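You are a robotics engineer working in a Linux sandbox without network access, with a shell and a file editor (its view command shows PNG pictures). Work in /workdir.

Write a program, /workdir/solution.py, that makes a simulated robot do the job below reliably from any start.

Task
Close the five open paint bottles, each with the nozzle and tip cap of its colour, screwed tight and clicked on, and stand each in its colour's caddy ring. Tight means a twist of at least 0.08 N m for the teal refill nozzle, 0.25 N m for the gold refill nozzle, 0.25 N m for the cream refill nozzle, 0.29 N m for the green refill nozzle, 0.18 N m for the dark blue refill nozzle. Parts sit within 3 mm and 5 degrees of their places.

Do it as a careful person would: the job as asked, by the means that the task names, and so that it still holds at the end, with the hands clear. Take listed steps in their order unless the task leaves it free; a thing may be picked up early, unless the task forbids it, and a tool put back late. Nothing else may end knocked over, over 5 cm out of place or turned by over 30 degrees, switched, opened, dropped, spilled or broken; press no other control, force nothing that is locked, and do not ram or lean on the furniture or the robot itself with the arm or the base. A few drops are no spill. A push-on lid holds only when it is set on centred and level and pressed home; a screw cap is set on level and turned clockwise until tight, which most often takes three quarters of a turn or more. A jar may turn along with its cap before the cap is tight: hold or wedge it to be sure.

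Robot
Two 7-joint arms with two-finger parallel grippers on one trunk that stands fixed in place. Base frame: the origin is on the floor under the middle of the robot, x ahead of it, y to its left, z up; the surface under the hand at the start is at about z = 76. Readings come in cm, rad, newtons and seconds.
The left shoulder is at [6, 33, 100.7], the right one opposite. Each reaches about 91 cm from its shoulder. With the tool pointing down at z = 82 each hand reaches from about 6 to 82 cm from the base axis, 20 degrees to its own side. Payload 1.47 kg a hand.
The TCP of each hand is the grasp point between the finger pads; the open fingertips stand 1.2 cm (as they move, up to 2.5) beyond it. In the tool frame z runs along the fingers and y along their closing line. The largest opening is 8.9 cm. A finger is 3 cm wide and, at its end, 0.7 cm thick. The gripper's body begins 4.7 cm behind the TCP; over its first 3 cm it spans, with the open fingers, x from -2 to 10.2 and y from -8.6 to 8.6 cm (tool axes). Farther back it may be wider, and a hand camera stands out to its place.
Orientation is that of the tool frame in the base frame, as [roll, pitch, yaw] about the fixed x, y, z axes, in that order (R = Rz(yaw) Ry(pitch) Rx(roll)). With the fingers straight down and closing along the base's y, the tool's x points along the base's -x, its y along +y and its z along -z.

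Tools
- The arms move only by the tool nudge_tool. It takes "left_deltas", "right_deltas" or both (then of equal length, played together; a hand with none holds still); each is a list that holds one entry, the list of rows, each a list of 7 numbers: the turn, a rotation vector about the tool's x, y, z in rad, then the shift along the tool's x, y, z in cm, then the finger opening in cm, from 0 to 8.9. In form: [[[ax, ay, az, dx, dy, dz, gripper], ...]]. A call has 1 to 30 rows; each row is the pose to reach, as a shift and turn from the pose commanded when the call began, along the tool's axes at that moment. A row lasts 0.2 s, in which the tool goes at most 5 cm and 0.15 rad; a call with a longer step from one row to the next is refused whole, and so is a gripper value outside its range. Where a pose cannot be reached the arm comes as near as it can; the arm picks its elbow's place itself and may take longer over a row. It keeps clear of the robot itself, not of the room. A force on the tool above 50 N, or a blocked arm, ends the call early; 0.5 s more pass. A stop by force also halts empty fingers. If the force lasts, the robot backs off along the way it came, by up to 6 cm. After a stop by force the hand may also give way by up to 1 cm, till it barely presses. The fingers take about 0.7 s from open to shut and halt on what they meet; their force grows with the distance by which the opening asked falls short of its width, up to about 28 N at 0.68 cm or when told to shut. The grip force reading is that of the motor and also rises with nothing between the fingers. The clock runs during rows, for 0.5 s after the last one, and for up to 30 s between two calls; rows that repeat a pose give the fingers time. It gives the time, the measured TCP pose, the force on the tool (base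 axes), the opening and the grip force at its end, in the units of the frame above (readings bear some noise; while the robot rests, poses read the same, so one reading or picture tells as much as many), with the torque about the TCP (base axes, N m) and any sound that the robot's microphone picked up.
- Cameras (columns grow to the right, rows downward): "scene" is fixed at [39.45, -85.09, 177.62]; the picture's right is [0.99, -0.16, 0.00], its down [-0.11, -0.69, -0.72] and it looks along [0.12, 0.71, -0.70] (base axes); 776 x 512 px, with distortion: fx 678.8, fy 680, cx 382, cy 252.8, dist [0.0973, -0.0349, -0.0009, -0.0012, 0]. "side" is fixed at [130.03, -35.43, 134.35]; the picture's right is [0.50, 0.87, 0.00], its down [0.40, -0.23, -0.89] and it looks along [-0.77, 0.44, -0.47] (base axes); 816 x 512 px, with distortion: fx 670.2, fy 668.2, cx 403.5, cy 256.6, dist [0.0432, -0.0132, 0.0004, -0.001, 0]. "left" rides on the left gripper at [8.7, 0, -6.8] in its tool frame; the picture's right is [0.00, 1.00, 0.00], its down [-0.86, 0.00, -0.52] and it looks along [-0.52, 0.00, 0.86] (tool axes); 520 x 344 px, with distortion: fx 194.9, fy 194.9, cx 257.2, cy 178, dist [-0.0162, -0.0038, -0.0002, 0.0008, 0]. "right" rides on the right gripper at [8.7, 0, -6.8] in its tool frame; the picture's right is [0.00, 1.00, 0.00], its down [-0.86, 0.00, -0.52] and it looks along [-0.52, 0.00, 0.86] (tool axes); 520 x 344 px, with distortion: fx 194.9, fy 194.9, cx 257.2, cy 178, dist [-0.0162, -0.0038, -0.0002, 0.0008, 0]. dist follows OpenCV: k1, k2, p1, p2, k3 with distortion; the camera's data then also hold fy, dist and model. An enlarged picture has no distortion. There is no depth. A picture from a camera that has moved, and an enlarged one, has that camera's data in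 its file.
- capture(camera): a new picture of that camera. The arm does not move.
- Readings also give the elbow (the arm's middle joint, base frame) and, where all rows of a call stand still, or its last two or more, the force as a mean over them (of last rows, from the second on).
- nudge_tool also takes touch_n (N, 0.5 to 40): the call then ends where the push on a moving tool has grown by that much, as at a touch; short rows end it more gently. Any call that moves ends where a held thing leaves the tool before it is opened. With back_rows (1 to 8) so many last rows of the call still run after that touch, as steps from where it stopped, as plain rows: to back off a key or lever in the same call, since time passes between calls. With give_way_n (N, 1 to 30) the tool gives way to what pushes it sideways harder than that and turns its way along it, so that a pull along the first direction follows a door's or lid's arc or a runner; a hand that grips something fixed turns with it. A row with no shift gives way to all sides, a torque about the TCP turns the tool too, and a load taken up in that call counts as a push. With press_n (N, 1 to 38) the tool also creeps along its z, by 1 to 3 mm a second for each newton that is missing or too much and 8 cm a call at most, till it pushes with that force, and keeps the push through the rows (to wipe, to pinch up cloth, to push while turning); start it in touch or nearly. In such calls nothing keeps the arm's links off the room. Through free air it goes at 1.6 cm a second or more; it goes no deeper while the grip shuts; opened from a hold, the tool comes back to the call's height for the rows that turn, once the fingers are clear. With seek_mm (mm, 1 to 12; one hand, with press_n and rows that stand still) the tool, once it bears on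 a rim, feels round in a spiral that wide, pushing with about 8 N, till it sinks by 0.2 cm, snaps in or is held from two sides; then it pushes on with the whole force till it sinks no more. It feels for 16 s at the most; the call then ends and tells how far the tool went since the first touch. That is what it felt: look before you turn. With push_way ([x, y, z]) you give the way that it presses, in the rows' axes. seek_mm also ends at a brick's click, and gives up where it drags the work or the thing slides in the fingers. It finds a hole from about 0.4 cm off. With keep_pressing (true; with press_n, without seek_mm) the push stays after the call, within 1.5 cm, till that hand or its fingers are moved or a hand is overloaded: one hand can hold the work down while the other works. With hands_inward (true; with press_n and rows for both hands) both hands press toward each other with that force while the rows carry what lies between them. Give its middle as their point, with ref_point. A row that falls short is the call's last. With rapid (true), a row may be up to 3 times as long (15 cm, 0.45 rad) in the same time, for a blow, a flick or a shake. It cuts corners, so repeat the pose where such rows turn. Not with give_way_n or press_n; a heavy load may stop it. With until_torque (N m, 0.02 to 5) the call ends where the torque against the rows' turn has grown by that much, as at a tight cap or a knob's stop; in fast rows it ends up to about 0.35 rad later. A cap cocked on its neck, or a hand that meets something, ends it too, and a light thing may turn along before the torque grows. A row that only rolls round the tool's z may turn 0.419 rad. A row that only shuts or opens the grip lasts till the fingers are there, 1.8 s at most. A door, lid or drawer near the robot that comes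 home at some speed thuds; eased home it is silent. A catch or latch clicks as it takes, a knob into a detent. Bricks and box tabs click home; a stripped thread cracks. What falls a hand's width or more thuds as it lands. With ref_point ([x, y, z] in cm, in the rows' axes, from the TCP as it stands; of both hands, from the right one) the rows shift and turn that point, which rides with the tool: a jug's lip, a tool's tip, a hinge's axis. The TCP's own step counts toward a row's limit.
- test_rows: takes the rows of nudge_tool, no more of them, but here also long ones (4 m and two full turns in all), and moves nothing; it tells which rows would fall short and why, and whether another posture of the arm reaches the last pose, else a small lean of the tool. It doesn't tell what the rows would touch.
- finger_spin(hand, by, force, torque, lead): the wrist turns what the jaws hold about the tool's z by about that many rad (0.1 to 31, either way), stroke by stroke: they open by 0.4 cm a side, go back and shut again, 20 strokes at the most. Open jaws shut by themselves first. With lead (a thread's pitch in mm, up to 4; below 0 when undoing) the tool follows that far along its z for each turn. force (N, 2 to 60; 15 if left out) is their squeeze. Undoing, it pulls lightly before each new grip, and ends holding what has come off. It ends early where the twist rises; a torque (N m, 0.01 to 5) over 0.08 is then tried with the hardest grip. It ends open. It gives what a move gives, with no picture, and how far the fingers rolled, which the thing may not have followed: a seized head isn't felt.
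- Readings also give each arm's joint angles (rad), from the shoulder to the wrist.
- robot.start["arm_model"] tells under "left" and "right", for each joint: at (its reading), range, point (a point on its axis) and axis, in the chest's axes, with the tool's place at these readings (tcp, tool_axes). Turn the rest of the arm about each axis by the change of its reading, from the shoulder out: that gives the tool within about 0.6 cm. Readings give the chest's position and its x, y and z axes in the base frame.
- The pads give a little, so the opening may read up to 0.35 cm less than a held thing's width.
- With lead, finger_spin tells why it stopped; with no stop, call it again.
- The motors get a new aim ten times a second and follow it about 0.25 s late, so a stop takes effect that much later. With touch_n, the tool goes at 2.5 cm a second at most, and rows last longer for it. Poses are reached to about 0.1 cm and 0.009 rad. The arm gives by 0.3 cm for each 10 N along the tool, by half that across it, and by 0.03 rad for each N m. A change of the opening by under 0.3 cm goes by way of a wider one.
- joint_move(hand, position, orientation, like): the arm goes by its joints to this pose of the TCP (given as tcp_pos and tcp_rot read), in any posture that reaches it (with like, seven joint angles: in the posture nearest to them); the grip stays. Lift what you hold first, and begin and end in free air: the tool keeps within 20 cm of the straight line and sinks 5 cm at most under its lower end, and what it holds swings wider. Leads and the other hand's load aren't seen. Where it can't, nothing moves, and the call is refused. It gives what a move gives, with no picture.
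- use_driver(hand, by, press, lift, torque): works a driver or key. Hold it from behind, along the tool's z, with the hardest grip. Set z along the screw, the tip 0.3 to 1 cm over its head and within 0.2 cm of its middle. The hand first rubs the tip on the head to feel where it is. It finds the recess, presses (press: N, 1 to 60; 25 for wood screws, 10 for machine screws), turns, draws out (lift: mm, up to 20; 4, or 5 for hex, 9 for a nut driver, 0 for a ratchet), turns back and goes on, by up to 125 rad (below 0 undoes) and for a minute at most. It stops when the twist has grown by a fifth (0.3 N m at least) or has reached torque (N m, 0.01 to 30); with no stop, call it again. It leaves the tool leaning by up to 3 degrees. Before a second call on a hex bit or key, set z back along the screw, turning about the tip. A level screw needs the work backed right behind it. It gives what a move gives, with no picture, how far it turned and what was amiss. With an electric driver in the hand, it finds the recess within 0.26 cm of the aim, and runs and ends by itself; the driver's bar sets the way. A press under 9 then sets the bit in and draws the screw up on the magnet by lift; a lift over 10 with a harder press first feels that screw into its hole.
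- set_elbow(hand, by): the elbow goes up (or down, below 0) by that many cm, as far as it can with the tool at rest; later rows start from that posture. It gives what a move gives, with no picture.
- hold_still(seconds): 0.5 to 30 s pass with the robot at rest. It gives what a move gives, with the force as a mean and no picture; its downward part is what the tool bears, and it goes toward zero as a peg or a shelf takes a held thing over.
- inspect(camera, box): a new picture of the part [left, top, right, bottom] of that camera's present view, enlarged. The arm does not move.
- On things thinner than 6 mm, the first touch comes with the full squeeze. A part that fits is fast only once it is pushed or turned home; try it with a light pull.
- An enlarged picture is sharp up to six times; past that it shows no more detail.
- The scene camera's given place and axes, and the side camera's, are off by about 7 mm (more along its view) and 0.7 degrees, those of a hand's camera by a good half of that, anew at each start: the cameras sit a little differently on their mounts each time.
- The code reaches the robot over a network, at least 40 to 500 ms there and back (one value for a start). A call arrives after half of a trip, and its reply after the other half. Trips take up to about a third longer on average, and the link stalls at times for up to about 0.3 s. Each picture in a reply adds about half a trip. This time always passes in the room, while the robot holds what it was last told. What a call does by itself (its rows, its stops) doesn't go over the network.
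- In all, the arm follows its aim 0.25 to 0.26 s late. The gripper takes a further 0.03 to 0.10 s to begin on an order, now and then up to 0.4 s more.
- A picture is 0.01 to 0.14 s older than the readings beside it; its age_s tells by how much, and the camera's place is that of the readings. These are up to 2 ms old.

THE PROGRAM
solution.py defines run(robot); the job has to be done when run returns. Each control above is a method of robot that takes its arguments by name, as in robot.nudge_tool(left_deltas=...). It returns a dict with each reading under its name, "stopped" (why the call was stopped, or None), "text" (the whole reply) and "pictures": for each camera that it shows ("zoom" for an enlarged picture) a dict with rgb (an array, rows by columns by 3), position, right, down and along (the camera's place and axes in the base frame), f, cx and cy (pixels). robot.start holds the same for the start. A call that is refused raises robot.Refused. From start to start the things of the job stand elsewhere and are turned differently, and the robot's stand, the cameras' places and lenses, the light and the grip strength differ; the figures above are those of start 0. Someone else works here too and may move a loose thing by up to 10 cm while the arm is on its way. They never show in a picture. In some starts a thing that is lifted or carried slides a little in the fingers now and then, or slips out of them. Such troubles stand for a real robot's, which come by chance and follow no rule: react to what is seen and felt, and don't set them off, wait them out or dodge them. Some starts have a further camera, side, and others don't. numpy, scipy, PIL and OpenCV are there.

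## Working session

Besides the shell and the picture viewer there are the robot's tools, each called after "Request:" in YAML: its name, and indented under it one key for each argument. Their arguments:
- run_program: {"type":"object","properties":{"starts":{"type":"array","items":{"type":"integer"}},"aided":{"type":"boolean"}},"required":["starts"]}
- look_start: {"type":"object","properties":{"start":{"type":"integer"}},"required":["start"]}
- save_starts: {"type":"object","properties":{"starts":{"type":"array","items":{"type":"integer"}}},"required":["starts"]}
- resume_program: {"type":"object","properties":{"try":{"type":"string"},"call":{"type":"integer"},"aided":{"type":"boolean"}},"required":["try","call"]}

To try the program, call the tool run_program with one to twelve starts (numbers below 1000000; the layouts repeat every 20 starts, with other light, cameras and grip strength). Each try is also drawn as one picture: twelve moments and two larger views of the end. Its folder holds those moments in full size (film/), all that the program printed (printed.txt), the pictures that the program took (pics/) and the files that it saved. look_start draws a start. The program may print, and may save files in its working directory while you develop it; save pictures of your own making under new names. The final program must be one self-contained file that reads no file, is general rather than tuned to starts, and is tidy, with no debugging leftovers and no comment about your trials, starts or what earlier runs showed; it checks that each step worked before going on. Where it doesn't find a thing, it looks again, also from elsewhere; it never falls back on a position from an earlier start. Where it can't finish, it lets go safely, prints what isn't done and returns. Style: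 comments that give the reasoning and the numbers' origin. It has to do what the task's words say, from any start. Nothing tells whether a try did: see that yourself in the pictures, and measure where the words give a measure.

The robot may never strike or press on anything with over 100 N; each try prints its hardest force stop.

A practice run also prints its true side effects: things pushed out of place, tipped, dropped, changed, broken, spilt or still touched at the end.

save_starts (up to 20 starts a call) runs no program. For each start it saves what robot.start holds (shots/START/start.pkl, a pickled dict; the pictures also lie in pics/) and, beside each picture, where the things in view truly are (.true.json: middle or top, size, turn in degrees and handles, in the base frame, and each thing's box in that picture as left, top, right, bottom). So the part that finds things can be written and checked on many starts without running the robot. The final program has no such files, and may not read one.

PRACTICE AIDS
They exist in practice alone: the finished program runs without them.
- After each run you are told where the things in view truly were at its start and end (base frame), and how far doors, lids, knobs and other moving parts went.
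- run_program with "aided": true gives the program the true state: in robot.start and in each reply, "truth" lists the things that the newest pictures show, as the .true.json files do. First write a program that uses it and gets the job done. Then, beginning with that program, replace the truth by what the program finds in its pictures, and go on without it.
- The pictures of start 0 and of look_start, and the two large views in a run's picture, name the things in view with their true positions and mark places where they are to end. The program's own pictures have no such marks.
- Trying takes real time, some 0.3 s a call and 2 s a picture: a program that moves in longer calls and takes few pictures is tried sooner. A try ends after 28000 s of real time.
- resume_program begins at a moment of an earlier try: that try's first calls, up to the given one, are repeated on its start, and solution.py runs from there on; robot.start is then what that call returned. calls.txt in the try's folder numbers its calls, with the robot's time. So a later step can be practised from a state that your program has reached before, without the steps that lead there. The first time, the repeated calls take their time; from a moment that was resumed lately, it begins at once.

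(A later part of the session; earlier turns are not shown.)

View /workdir/runs/018_start510/film.png

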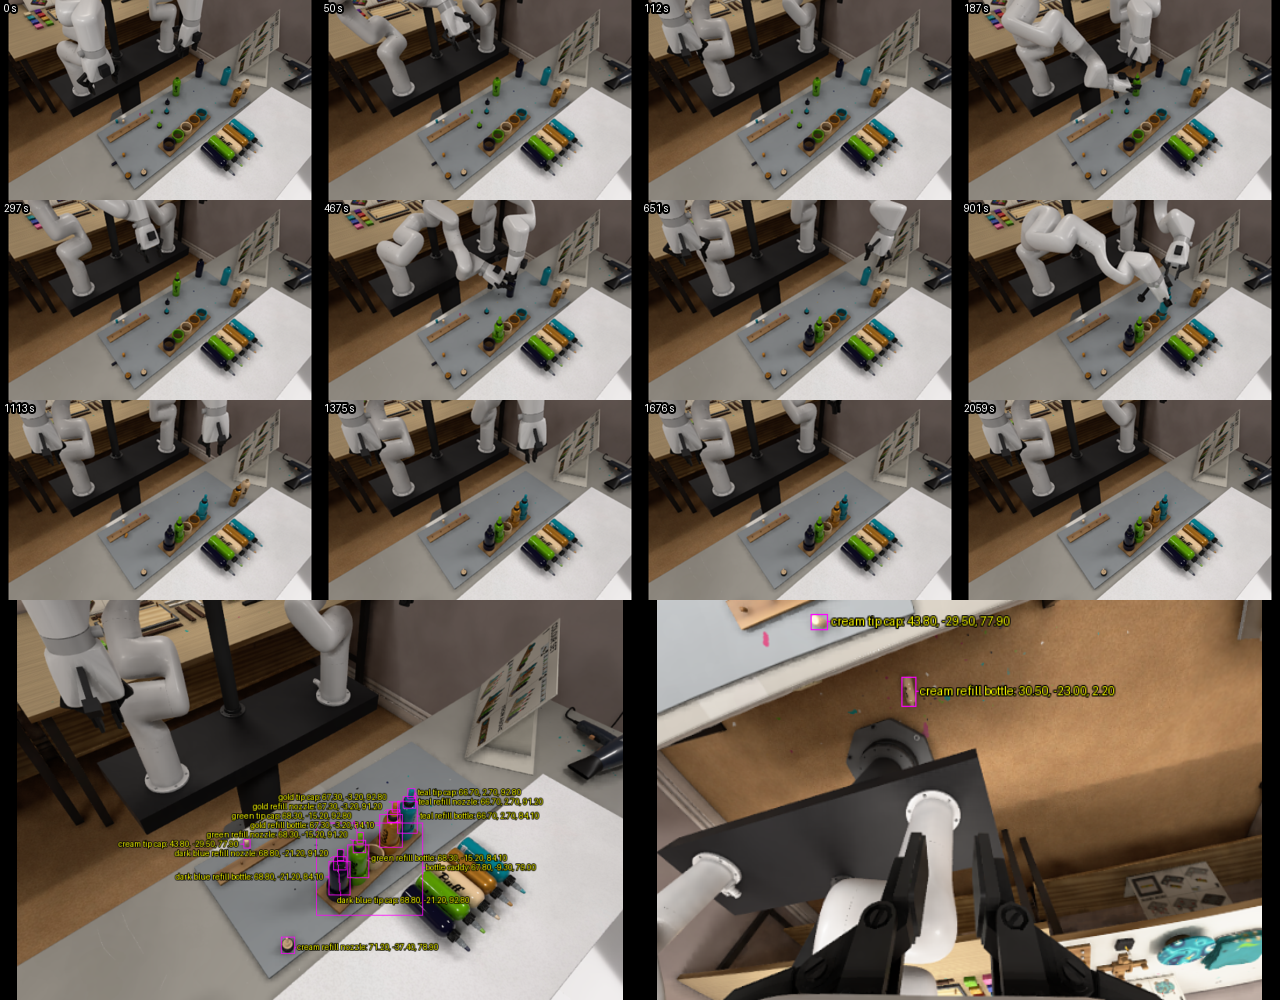

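```bash
cd /workdir && ls runs/018_start510 runs/018_start510/film; ls runs/018_start510/pics | wc -l; head -30 runs/018_start510/calls.txt; wc -l src/*
```

```text
runs/018_start510:
calls.txt
film
film.png
pics
printed.txt
solution.py

runs/018_start510/film:
00_0s.png
01_50s.png
02_112s.png
03_187s.png
04_297s.png
05_467s.png
06_651s.png
07_901s.png
08_1113s.png
09_1375s.png
10_1676s.png
11_2059s.png
1150
1 3.9 s nudge_tool
2 7.4 s joint_move
3 11.4 s joint_move
4 12.6 s joint_move
5 12.7 s inspect
6 12.8 s inspect
7 14.8 s joint_move
8 14.9 s inspect
9 15.1 s inspect
10 15.2 s inspect
11 16.5 s nudge_tool
12 16.6 s inspect
13 17.8 s nudge_tool
14 17.9 s inspect
15 20.2 s joint_move
16 20.3 s inspect
17 20.4 s inspect
18 22.2 s joint_move
19 22.4 s inspect
20 22.6 s inspect
21 24.6 s joint_move
22 24.7 s inspect
23 24.9 s inspect
24 25.0 s inspect
25 26.3 s nudge_tool
26 26.4 s inspect
27 27.8 s nudge_tool
28 27.9 s inspect
29 31.1 s joint_move
30 31.2 s inspect
    47 src/00_head.py
   156 src/10_kin.py
   242 src/20_things.py
   252 src/30_vision.py
   189 src/40_find.py
   212 src/45_world.py
   146 src/50_body.py
   191 src/55_eyes.py
   408 src/60_plan.py
   471 src/70_job.py
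  2314 total
```

```bash
cd /workdir && cat src/70_job.py
```

```text
# ---------------------------------------------------------------- the job

# Bottles are put down near the first spot, where one arm comes in easily from the side and the other from
# above; small parts near the second, out of their way.
WORK_SPOT, SPARE_SPOT = np.array([52, 10]), np.array([52, -15])
# How far (cm) off the middle each part still finds its way on or in, and the force that then feels it down.
PLAY = {'nozzle': (.16, 3), 'cap': (.28, 3), 'bottle': (.3, 7)}
# How often a colour may go wrong before it is given up.
SETBACKS = 8


class Job:
    """The steps of the job, each with its check, and the way back from any that fails."""

    def __init__(self, robot):
        self.body, self.world = Body(robot), World()
        self.eyes, self.planner = Eyes(self.body, self.world), Planner(self.body, self.world)
        self.surveys = 0

    def travel(self, hand, p, R, q, ahead=None, clearance=CLEARANCE):
        """Take a hand to a pose; returns whether there was a way. Where the arm does not follow the
        plan, it is planned anew from where it has got to."""
        for _ in range(2):
            legs = self.planner.route(hand, p, R, q, ahead, clearance)
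            try:
                for position, axes, long, posture in legs or []:
                    if posture is None:
                        self.body.slide(hand, position, axes, long)
                    else:
                        self.body.swing(hand, position, axes, posture)
                return legs is not None
            except NoWay:
                continue
        return False

    def park(self, hand):
        """Take an empty hand up beside its shoulder, out of the other's way."""
        arm = self.body.arms[hand]
        p, R = np.array([24., 44 * arm.side, TABLE + 36]), tool_axes(.3 * arm.side, 0.)
        q, strain = arm.postures(p, R)
        q = q[strain.argmin()]
        if norm(self.body.pose(hand)[0] - p) > 2 and not (self.surveys and self.travel(hand, p, R, q)):
            now = self.body.pose(hand)[0]
            if now[2] < TABLE + 30:
                self.body.slide(hand, np.r_[now[:2] + .15 * (arm.shoulder - now)[:2], TABLE + 30], touch_n=8)
        if norm(self.body.posture(hand) - q) > .3:
            self.body.swing(hand, p, R, q)

    def survey(self):
        """Look over the whole table; each time from slightly different places."""
        views, triples = [], []
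        for hand in HANDS:
            self.park(hand)
        for hand in HANDS:
            more = self.eyes.tour(hand, 2.5 * heading(2.4 * self.surveys) * (self.surveys > 0))
            views, triples = views + more[0], triples + more[1]
            self.park(hand)
        # Each find is checked from close by before it is touched, so later surveys may be less strict.
        self.eyes.locate(views, triples, max(.3, LIKELY - .05 * self.surveys))
        self.surveys += 1

    def watch(self, hand, X):
        """Bring the hand's camera to where it sees the points X; returns whether that could be done."""
        return any(self.travel(hand, *lookout) for lookout in self.planner.lookouts(hand, X)[:8])

    def clasp(self, grasps, thing):
        """Close a hand on a thing with the first of the grasps that it can get to, and return that."""
        body = self.body
        for grasp in grasps[:12]:
            hand, (p, R) = grasp.hand, aim(grasp.R, grasp.held, thing)
            if abs(body.opening[hand] - grasp.opening) > .01:
                body.fingers(hand, grasp.opening)
            hover = p - STANDOFF * R[:, 2]
            if self.travel(hand, hover, R, grasp.q, between(hover, R, p, R, [.3, .6, 1])):
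                break
        else:
            raise NoWay(f'there is no way to the {thing}')
        self.eyes.check(thing, hand)
        p, R = aim(R, grasp.held, thing)
        body.slide(hand, p - (STANDOFF - 1) * R[:, 2], R)
        self.close_in(hand, p, R, grasp.width, thing)
        return grasp

    def close_in(self, hand, p, R, width, thing):
        """Feel the way to a grasp, and shut the fingers on a part of that width."""
        body = self.body
        if body.slide(hand, p, R, step=.6, touch_n=4) and norm(body.pose(hand)[0] - p) > .6:
            raise Trouble(f'the fingers met something on their way to the {thing}')
        body.fingers(hand, 0)
        # The pads give by up to 0.35 cm.
        if not -.45 < body.gap(hand) - width < .25:
            self.world.ghosts.append((thing, thing.middle))
            raise Trouble(f'the fingers did not close on the {thing}')

    def take(self, grasps, thing):
        """Pick a thing up and see how it lies in the fingers."""
        body = self.body
        grasp = self.clasp(grasps, thing)
        hand = grasp.hand
        p, R = body.pose(hand)
        thing.foot, thing.axis = (thing.foot - p) @ R * [1, 0, 1], unit(thing.axis @ R * [1, 0, 1])
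        thing.hand, body.load[hand] = hand, thing
        thing.gripped = thing.copy()
        body.shift(hand, self.planner.headroom(hand) * UP, step=.4)
        self.back_out(hand)
        self.eyes.check(thing, hand)
        return grasp

    def back_out(self, hand):
        if self.body.shift(hand, self.planner.way_out(hand), step=.8, touch_n=8):
            raise Trouble(f'the {hand} hand caught on something')

    def let_go(self, hand, opening):
        """Open the fingers, and note where the load stands."""
        load = self.body.load[hand]
        if load:
            self.world.put(load, self.body.held(hand))
            self.body.load[hand] = None
        self.body.fingers(hand, opening)

    def carry(self, hand, goal, height, opening, clearance=CLEARANCE):
        """Bring the load to `height` over its goal."""
        for p, R, q in self.planner.deliveries(hand, goal, height, opening)[:10]:
            if self.travel(hand, p + height * UP, R, q, between(p + height * UP, R, p, R, [.5, 1]), clearance):
                return
        raise NoWay(f'there is no way to carry the {goal} on')

    def lower(self, hand, depth, force, step=.12):
        """Go straight down till the push has grown by `force`; the default step gives 6 mm a second."""
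        down = -self.body.pose(hand)[1][2]
        depths = np.linspace(0, depth, min(int(depth / step) + 2, 31))[1:]
        return self.body.rows(hand, np.outer(depths, np.r_[0, 0, 0, down]), touch_n=force)

    def set_down(self, hand, goal, opening):
        """Stand or lay the load on the mat under it. If it has slid in the fingers, it touches early or late."""
        body, thing = self.body, self.body.load[hand]
        self.eyes.check(thing, hand)
        p, R = aim(body.pose(hand)[1], thing, goal)
        early = body.slide(hand, p + .8 * UP, R, step=.4, touch_n=4)
        if not (early or any(self.lower(hand, 2, 2.5) for _ in range(2))):
            raise Trouble(f'the {thing} did not come down on the mat')
        self.let_go(hand, opening)
        self.world.put(thing, goal.copy(np.r_[thing.foot[:2], goal.foot[2]]))
        self.back_out(hand)
        self.eyes.check(thing, hand)

    def resting_places(self, thing, near):
        """Poses at free spots of the mat: upright ones first, then, for what lies, lying ones."""
        x, y, _ = thing.axis
        for yaw in [None] + [np.arctan2(y, x) + turn for turn in (0, 1, -1, np.pi) if thing.tilt > 30]:
            yield from self.planner.free_spots(thing, near, yaw)

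    def shift(self, thing):
        """Move a thing to a free spot on the mat, upright if one grasp allows that."""
        pickups = self.planner.pickups(thing)
        for goal in self.resting_places(thing, WORK_SPOT if thing.kind == 'bottle' else SPARE_SPOT):
            grasps = self.planner.grasps(thing, goal, 2.5, pickups)
            if grasps and (goal.tilt > 1 or list(thing.parts) != ['bottle'] or self.planner.vises(goal, [thing])):
                grasp = self.take(grasps, thing)
                self.carry(grasp.hand, goal, 2.5, grasp.opening)
                self.set_down(grasp.hand, goal, grasp.opening)
                return self.park(grasp.hand)
        self.world.ghosts.append((thing, thing.middle))
        raise NoWay(f'the {thing} cannot be moved')

    def stand(self, bottle):
        """Stand a bottle on the mat; one that lies awkwardly is first laid where there is room."""
        for _ in range(2):
            self.shift(bottle)
            if bottle.tilt < 1:
                return
        raise NoWay(f'the {bottle} cannot be stood up')

    def line_up(self, hand, cameras, miss):
        """Bring the load to 4 mm over its seat's rim, as the cameras see it, and aside by `miss`."""
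        body, thing, views = self.body, self.body.load[hand], []
        depth = SEATS[thing.kind][1]
        for attempt in range(4):
            onto, goal = self.world.seat(thing)
            balls = np.r_[body.held(hand).balls(), onto.balls()]
            near = balls[norm(balls[:, :3] - goal.at(depth)) < (13 if thing.kind == 'bottle' else 7)]
            views = [self.eyes.zoom(camera, near) for camera in cameras] + views[:len(cameras)]
            self.eyes.measure([thing, onto], views)
            p, R = aim(body.commanded[hand][1], thing, self.world.seat(thing)[1])
            off = norm((p + miss - body.commanded[hand][0])[:2])
            body.slide(hand, p + miss + (depth + .4) * UP, R, step=.5)
            if attempt and off < .15:
                break

    def insert(self, hand, cameras):
        """Lower the load on to its seat. While it lands on the rim, line it up again; from the
        third time on, the pictures are doubted and it is tried a little to each side."""
        body, thing = self.body, self.body.load[hand]
        depth, (play, force) = SEATS[thing.kind][1], PLAY[thing.kind]
        for miss in [0 * UP, 0 * UP, *play * heading(np.pi * np.array([0, 1, .5, 1.5]))]:
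            self.line_up(hand, cameras, miss)
            if depth < 2 or not self.lower(hand, depth - .6, force, .25):
                self.lower(hand, min(depth, 1.6) + 1, force)
            height = body.held(hand).foot[2] - self.world.seat(thing)[1].foot[2]
            if height < .35:
                return
            body.shift(hand, (depth + 2 - height) * UP, step=.4)
        raise Trouble(f'the {thing} will not go on')

    def fit_on(self, thing):
        """Set a nozzle on its bottle, press a cap on its nozzle, or stand a bottle in its ring."""
        body, world = self.body, self.world
        (onto, goal), depth = world.seat(thing), SEATS[thing.kind][1]
        grasps = self.planner.grasps(thing, goal, depth + 2)
        if not grasps:
            self.shift(thing)
            grasps = self.planner.grasps(thing, goal, depth + 2)
        grasp = self.take(grasps, thing)
        hand, other = grasp.hand, other_hand(grasp.hand)
        self.carry(hand, goal, depth + 2, grasp.opening)
        marks = np.r_[goal.at([depth - 1, depth]), body.held(hand).at([0., .4])]
        cameras = [hand] + [other] * self.watch(other, marks)
        self.insert(hand, cameras)
        snapped = thing.kind == 'cap' and self.press(hand, (9, 13))
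        self.let_go(hand, grasp.opening)
        world.put(thing, world.seat(thing)[1])
        if snapped:
            world.join(onto, thing, SEATS['cap'][0])
        self.back_out(hand)
        if not snapped:
            self.eyes.check(thing, *cameras)
            if not world.seated(thing):
                # The two may have been nudged together.
                self.eyes.check(onto, *cameras)
        for camera in cameras:
            self.park(camera)
        if not (snapped or world.seated(thing)):
            raise Trouble(f'the {thing} does not sit right')

    def press(self, hand, forces):
        """Push a cap down with these forces in turn; returns whether it is on. It is heard to snap on at
        about 10 N; one that bears twice that without a sound was on already."""
        body, clicks = self.body, self.body.clicks
        for force in forces:
            # Arm and pads give by up to 0.9 mm for each newton.
            borne = self.lower(hand, .4 + .09 * force, force, .08)
            if body.clicks > clicks:
                break
        push = body.read(hand, 'contact_force')[2]
        if not borne and push > 3:
            body.shift(hand, .05 * push * UP, step=.2)
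        return body.clicks > clicks or borne and force > 20

    def press_again(self, cap):
        """Press a cap that may sit loose on its nozzle, in a fresh grip. A bare nozzle can look much
        like a capped one, but the fingers tell: its tip is less than half as thick."""
        bottle, goal = self.world.seat(cap)
        self.world.put(cap, goal)
        grasp = self.clasp(self.planner.grasps(cap, cap, 0), cap)
        snapped = self.press(grasp.hand, (10, 15, 22))
        self.let_go(grasp.hand, grasp.opening)
        if not snapped:
            raise Trouble(f'the {cap} did not click on')
        self.world.join(bottle, cap, SEATS['cap'][0])
        self.back_out(grasp.hand)
        self.park(grasp.hand)

    def wind_back(self, hand):
        """Roll the wrist anticlockwise to 0.6 rad short of its end."""
        self.body.roll(hand, self.body.arms[hand].side * self.body.posture(hand)[6] - 2.45, .35)

    def tighten(self, hand, least, zero):
        """Turn on in small steps; returns whether the twist got safely over `least`. Single readings
        scatter by up to 0.1 N m, and the pads slip at 0.4 to 0.55 N m, before the thread takes harm."""
        twists = []
        for _ in range(16):
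            self.body.roll(hand, .05, .03)
            twists.append(abs(self.body.read(hand, 'torque')[2] - zero))
            if min(([0] + twists)[-2:]) > 1.15 * least + .08:
                return True
        return np.mean(twists[-8:]) > 1.1 * least

    def screw(self, bottle, nozzle):
        """One hand holds the bottle; the other turns the nozzle tight from above, stroke by stroke."""
        body, eyes = self.body, self.eyes
        vise = self.clasp(self.planner.vises(bottle, [bottle, nozzle]), bottle)
        hand, (R, q), width = other_hand(vise.hand), vise.turner, 2 * GRIPS['nozzle'][0]
        # The fingertips end 3 mm over the collar's lower edge.
        grip, hover = fingertip(width) + .3, 6 * UP
        body.fingers(hand, width + 1.7)
        p = nozzle.foot + grip * UP
        if not self.travel(hand, p + hover, R, q, between(p + hover, R, p, R, [.5, 1])):
            raise Trouble(f'there is no way to the {nozzle}')

        def look_round(turn):
            """Measure the nozzle from two sides, before and after a turn of the wrist."""
            views = [eyes.zoom(hand, nozzle.balls())]
            turn()
            views.append(eyes.zoom(hand, nozzle.balls()))
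            eyes.measure([nozzle], views)
            if norm((nozzle.foot - bottle.foot)[:2]) < 1:
                self.world.put(bottle, self.world.anchored(bottle.copy(np.r_[nozzle.foot[:2], bottle.foot[2]])))

        look_round(lambda: self.wind_back(hand))
        if not self.world.seated(nozzle):
            raise Trouble(f'the {nozzle} does not sit level')
        R = body.pose(hand)[1]
        R, zero = swing(R[:, 2], -bottle.axis) @ R, body.read(hand, 'torque')[2]
        self.close_in(hand, nozzle.at(.7) + (grip - .7) * bottle.axis, R, width, nozzle)
        # From set on to tight takes about 9 rad; the wrist gives 5 a stroke. A light push keeps the
        # nozzle on its thread, and a twist of 0.06 N m, twice the sensor's noise, marks the thread's end.
        turned = 0
        for _ in range(6):
            wrist = body.arms[hand].side * body.posture(hand)[6]
            ended = body.roll(hand, min(2.3 + wrist, 4.8), .25, press_n=4, until_torque=.06)
            turned += wrist - body.arms[hand].side * body.posture(hand)[6]
            tight = ended and self.tighten(hand, TIGHT[nozzle.colour], zero)
            body.fingers(hand, width + 1.1)
            if tight:
                break
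            self.wind_back(hand)
            body.fingers(hand, 0)
        else:
            raise Trouble(f'the {nozzle} does not get tight')
        body.shift(hand, hover)
        nozzle.foot = bottle.at(SCREWED)
        look_round(lambda: body.roll(hand, np.sign(body.arms[hand].side * body.posture(hand)[6]) * 2.2, .35))
        # A jammed nozzle stands 4 mm too high. One that has run down the whole thread gets the benefit of the doubt.
        if norm(nozzle.foot - bottle.at(SCREWED)) > (.5 if turned > 7.5 else .3):
            raise Trouble(f'the {nozzle} is not screwed home')
        self.world.join(bottle, nozzle, SCREWED)
        self.park(hand)
        self.let_go(vise.hand, vise.opening)
        self.back_out(vise.hand)
        self.park(vise.hand)

    def do(self, colour):
        """Close one bottle and stand it in its ring, going on from wherever it has got to."""
        world = self.world
        bottle, nozzle, cap, ring = (world.things.get((kind, colour)) for kind in ('bottle', 'nozzle', 'cap', 'ring'))
        for thing in world.lost.intersection([bottle, nozzle, ring]):
            raise Trouble(f'the {thing} has not been found')
        if nozzle:
            if not world.seated(nozzle):
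                vises = self.planner.vises(bottle, [bottle]) if world.steady(bottle) else []
                if not vises or vises[0].cost > AWKWARD:
                    self.stand(bottle)
                self.fit_on(nozzle)
            self.screw(bottle, nozzle)
        if cap:
            if not (world.steady(bottle) or world.seated(cap)):
                self.stand(bottle)
            if not (cap in world.lost or world.seated(cap)):
                self.fit_on(cap)
            if 'cap' not in bottle.parts:
                self.press_again(cap)
        self.make_room(world.seat(bottle)[1])
        self.fit_on(bottle)

    def make_room(self, bottle):
        """Fetch out the parts that will be hard to get at once this bottle stands in its ring."""
        for thing in self.world.loose():
            if (thing.kind != 'ring' and thing.colour != bottle.colour and bottle.distance(thing.middle) < 20
                    and not self.world.seated(thing)):
                later = ease(self.planner.pickups(thing, [bottle]))
                if later > AWKWARD - 1 and later > ease(self.planner.pickups(thing)) + .5:
                    with suppress(NoWay):
                        self.shift(thing)
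                    self.recover()

    def done(self, colour):
        bottle = self.world.things['bottle', colour]
        return len(bottle.parts) == 3 and self.world.seated(bottle)

    def recover(self):
        """Put down what is carried, let go of what is held, and take both hands clear, the higher first."""
        body = self.body
        for hand in sorted(HANDS, key=lambda hand: (bool(body.load[hand]), -body.pose(hand)[0][2])):
            for step in (self.rescue, self.rescue, self.empty, self.withdraw):
                try:
                    step(hand)
                except Exception as trouble:
                    print(f'While clearing up, {trouble}.')

    def rescue(self, hand):
        """Put the load down at a free spot, by a narrow way if there is no other. If it has slid up
        between the fingers, these touch first."""
        body = self.body
        if not body.load[hand] or body.gap(hand) < .4:
            return
        opening = min(body.gap(hand) + 1.8, WIDE_OPEN)
        self.back_out(hand)
        self.eyes.check(body.load[hand], hand)
        goals = list(self.resting_places(body.held(hand), body.pose(hand)[0][:2]))
        for clearance, rise, goal in product((CLEARANCE, MARGIN), (0, .7, 2.5), goals):
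            try:
                self.carry(hand, goal.copy(goal.foot + rise * UP), 4, opening, clearance)
            except NoWay:
                continue
            return self.set_down(hand, goal, opening)

    def empty(self, hand):
        """Open a shut hand. A load that is still in it is first lowered on to whatever is under it."""
        body, load = self.body, self.body.load[hand]
        with suppress(Trouble):
            while load and body.gap(hand) > .4 and body.pose(hand)[0][2] > TABLE + 2:
                if self.lower(hand, 6, 3, .3):
                    break
        if load or not body.opening[hand]:
            self.let_go(hand, min(body.gap(hand) + 1.7, WIDE_OPEN))
        if load:
            self.world.lost.add(load)

    def withdraw(self, hand):
        if self.surveys and self.body.pose(hand)[0][2] < TABLE + 30:
            with suppress(Trouble):
                self.back_out(hand)
        self.park(hand)

    def review(self):
        """A last look along the caddy: each bottle that was stood in it must still be there."""
        bottles = [self.world.things['bottle', colour] for colour in filter(self.done, COLOURS)]
        # The gaps between them show only from the front, where no bottle hides another.
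        gap = self.world.base.axes[:, 0] * RING_PITCH / 2
        marks = np.concatenate([bottle.at([6., 15.]) + side * gap for bottle in bottles for side in (-1, 1)])
        for hand in HANDS if marks[:, 1].mean() > 0 else HANDS[::-1]:
            if self.watch(hand, marks):
                for bottle in bottles:
                    self.eyes.check(bottle, hand)
                return self.park(hand)

    def work(self):
        """Do the colours one by one. After trouble, look again and go on, up to SETBACKS times a colour."""
        setbacks, stale = dict.fromkeys(COLOURS, 0), True
        while colours := [colour for colour in COLOURS if not self.done(colour) and setbacks[colour] < SETBACKS]:
            colour = colours[0]
            try:
                if stale:
                    self.survey()
                colour = min(colours, key=lambda colour: 40 * setbacks[colour] + self.effort(colour))
                self.planner.variety = min(.6 * setbacks[colour], 2)
                if not self.done(colour):
                    self.do(colour)
                if colours == [colour] and self.done(colour):
                    self.review()
                stale = False
            except Exception as trouble:
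                print(f'{colour}: {trouble}.')
                setbacks[colour] += 1
                # A way that is blocked twice may be blocked by a phantom, which a new survey clears.
                stale = setbacks[colour] > 1 if isinstance(trouble, NoWay) else not isinstance(trouble, Reversed)
                self.recover()

    def effort(self, colour):
        """Bottles near the work spot go first, which clears the way for those behind them, and the
        view for things that have not been found."""
        bottle = self.world.things['bottle', colour]
        missing = any(thing.colour == colour for thing in self.world.lost)
        return norm(bottle.foot[:2] - WORK_SPOT) - 50 * (len(bottle.parts) > 1) + 150 * missing

    def report(self):
        """Say what is not done. A nozzle or cap that is fast on its bottle is no longer a thing of its own."""
        faults = {'nozzle': 'is not screwed on', 'cap': 'is not clicked on', 'bottle': 'is not in its ring'}
        left = [f'the {thing} {faults[thing.kind]}' for thing in self.world.things.values()
                if thing.kind in faults and not (thing.kind == 'bottle' and self.world.seated(thing))]
        print('Not done: ' + '; '.join(left) + '.' if left else 'All five bottles are closed and in their rings.')


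def run(robot):
    """Do the job; whatever happens, end with empty hands, clear of the table, and say what is left."""
    job = Job(robot)
    try:
        job.work()
    finally:
        job.recover()
        job.report()
```

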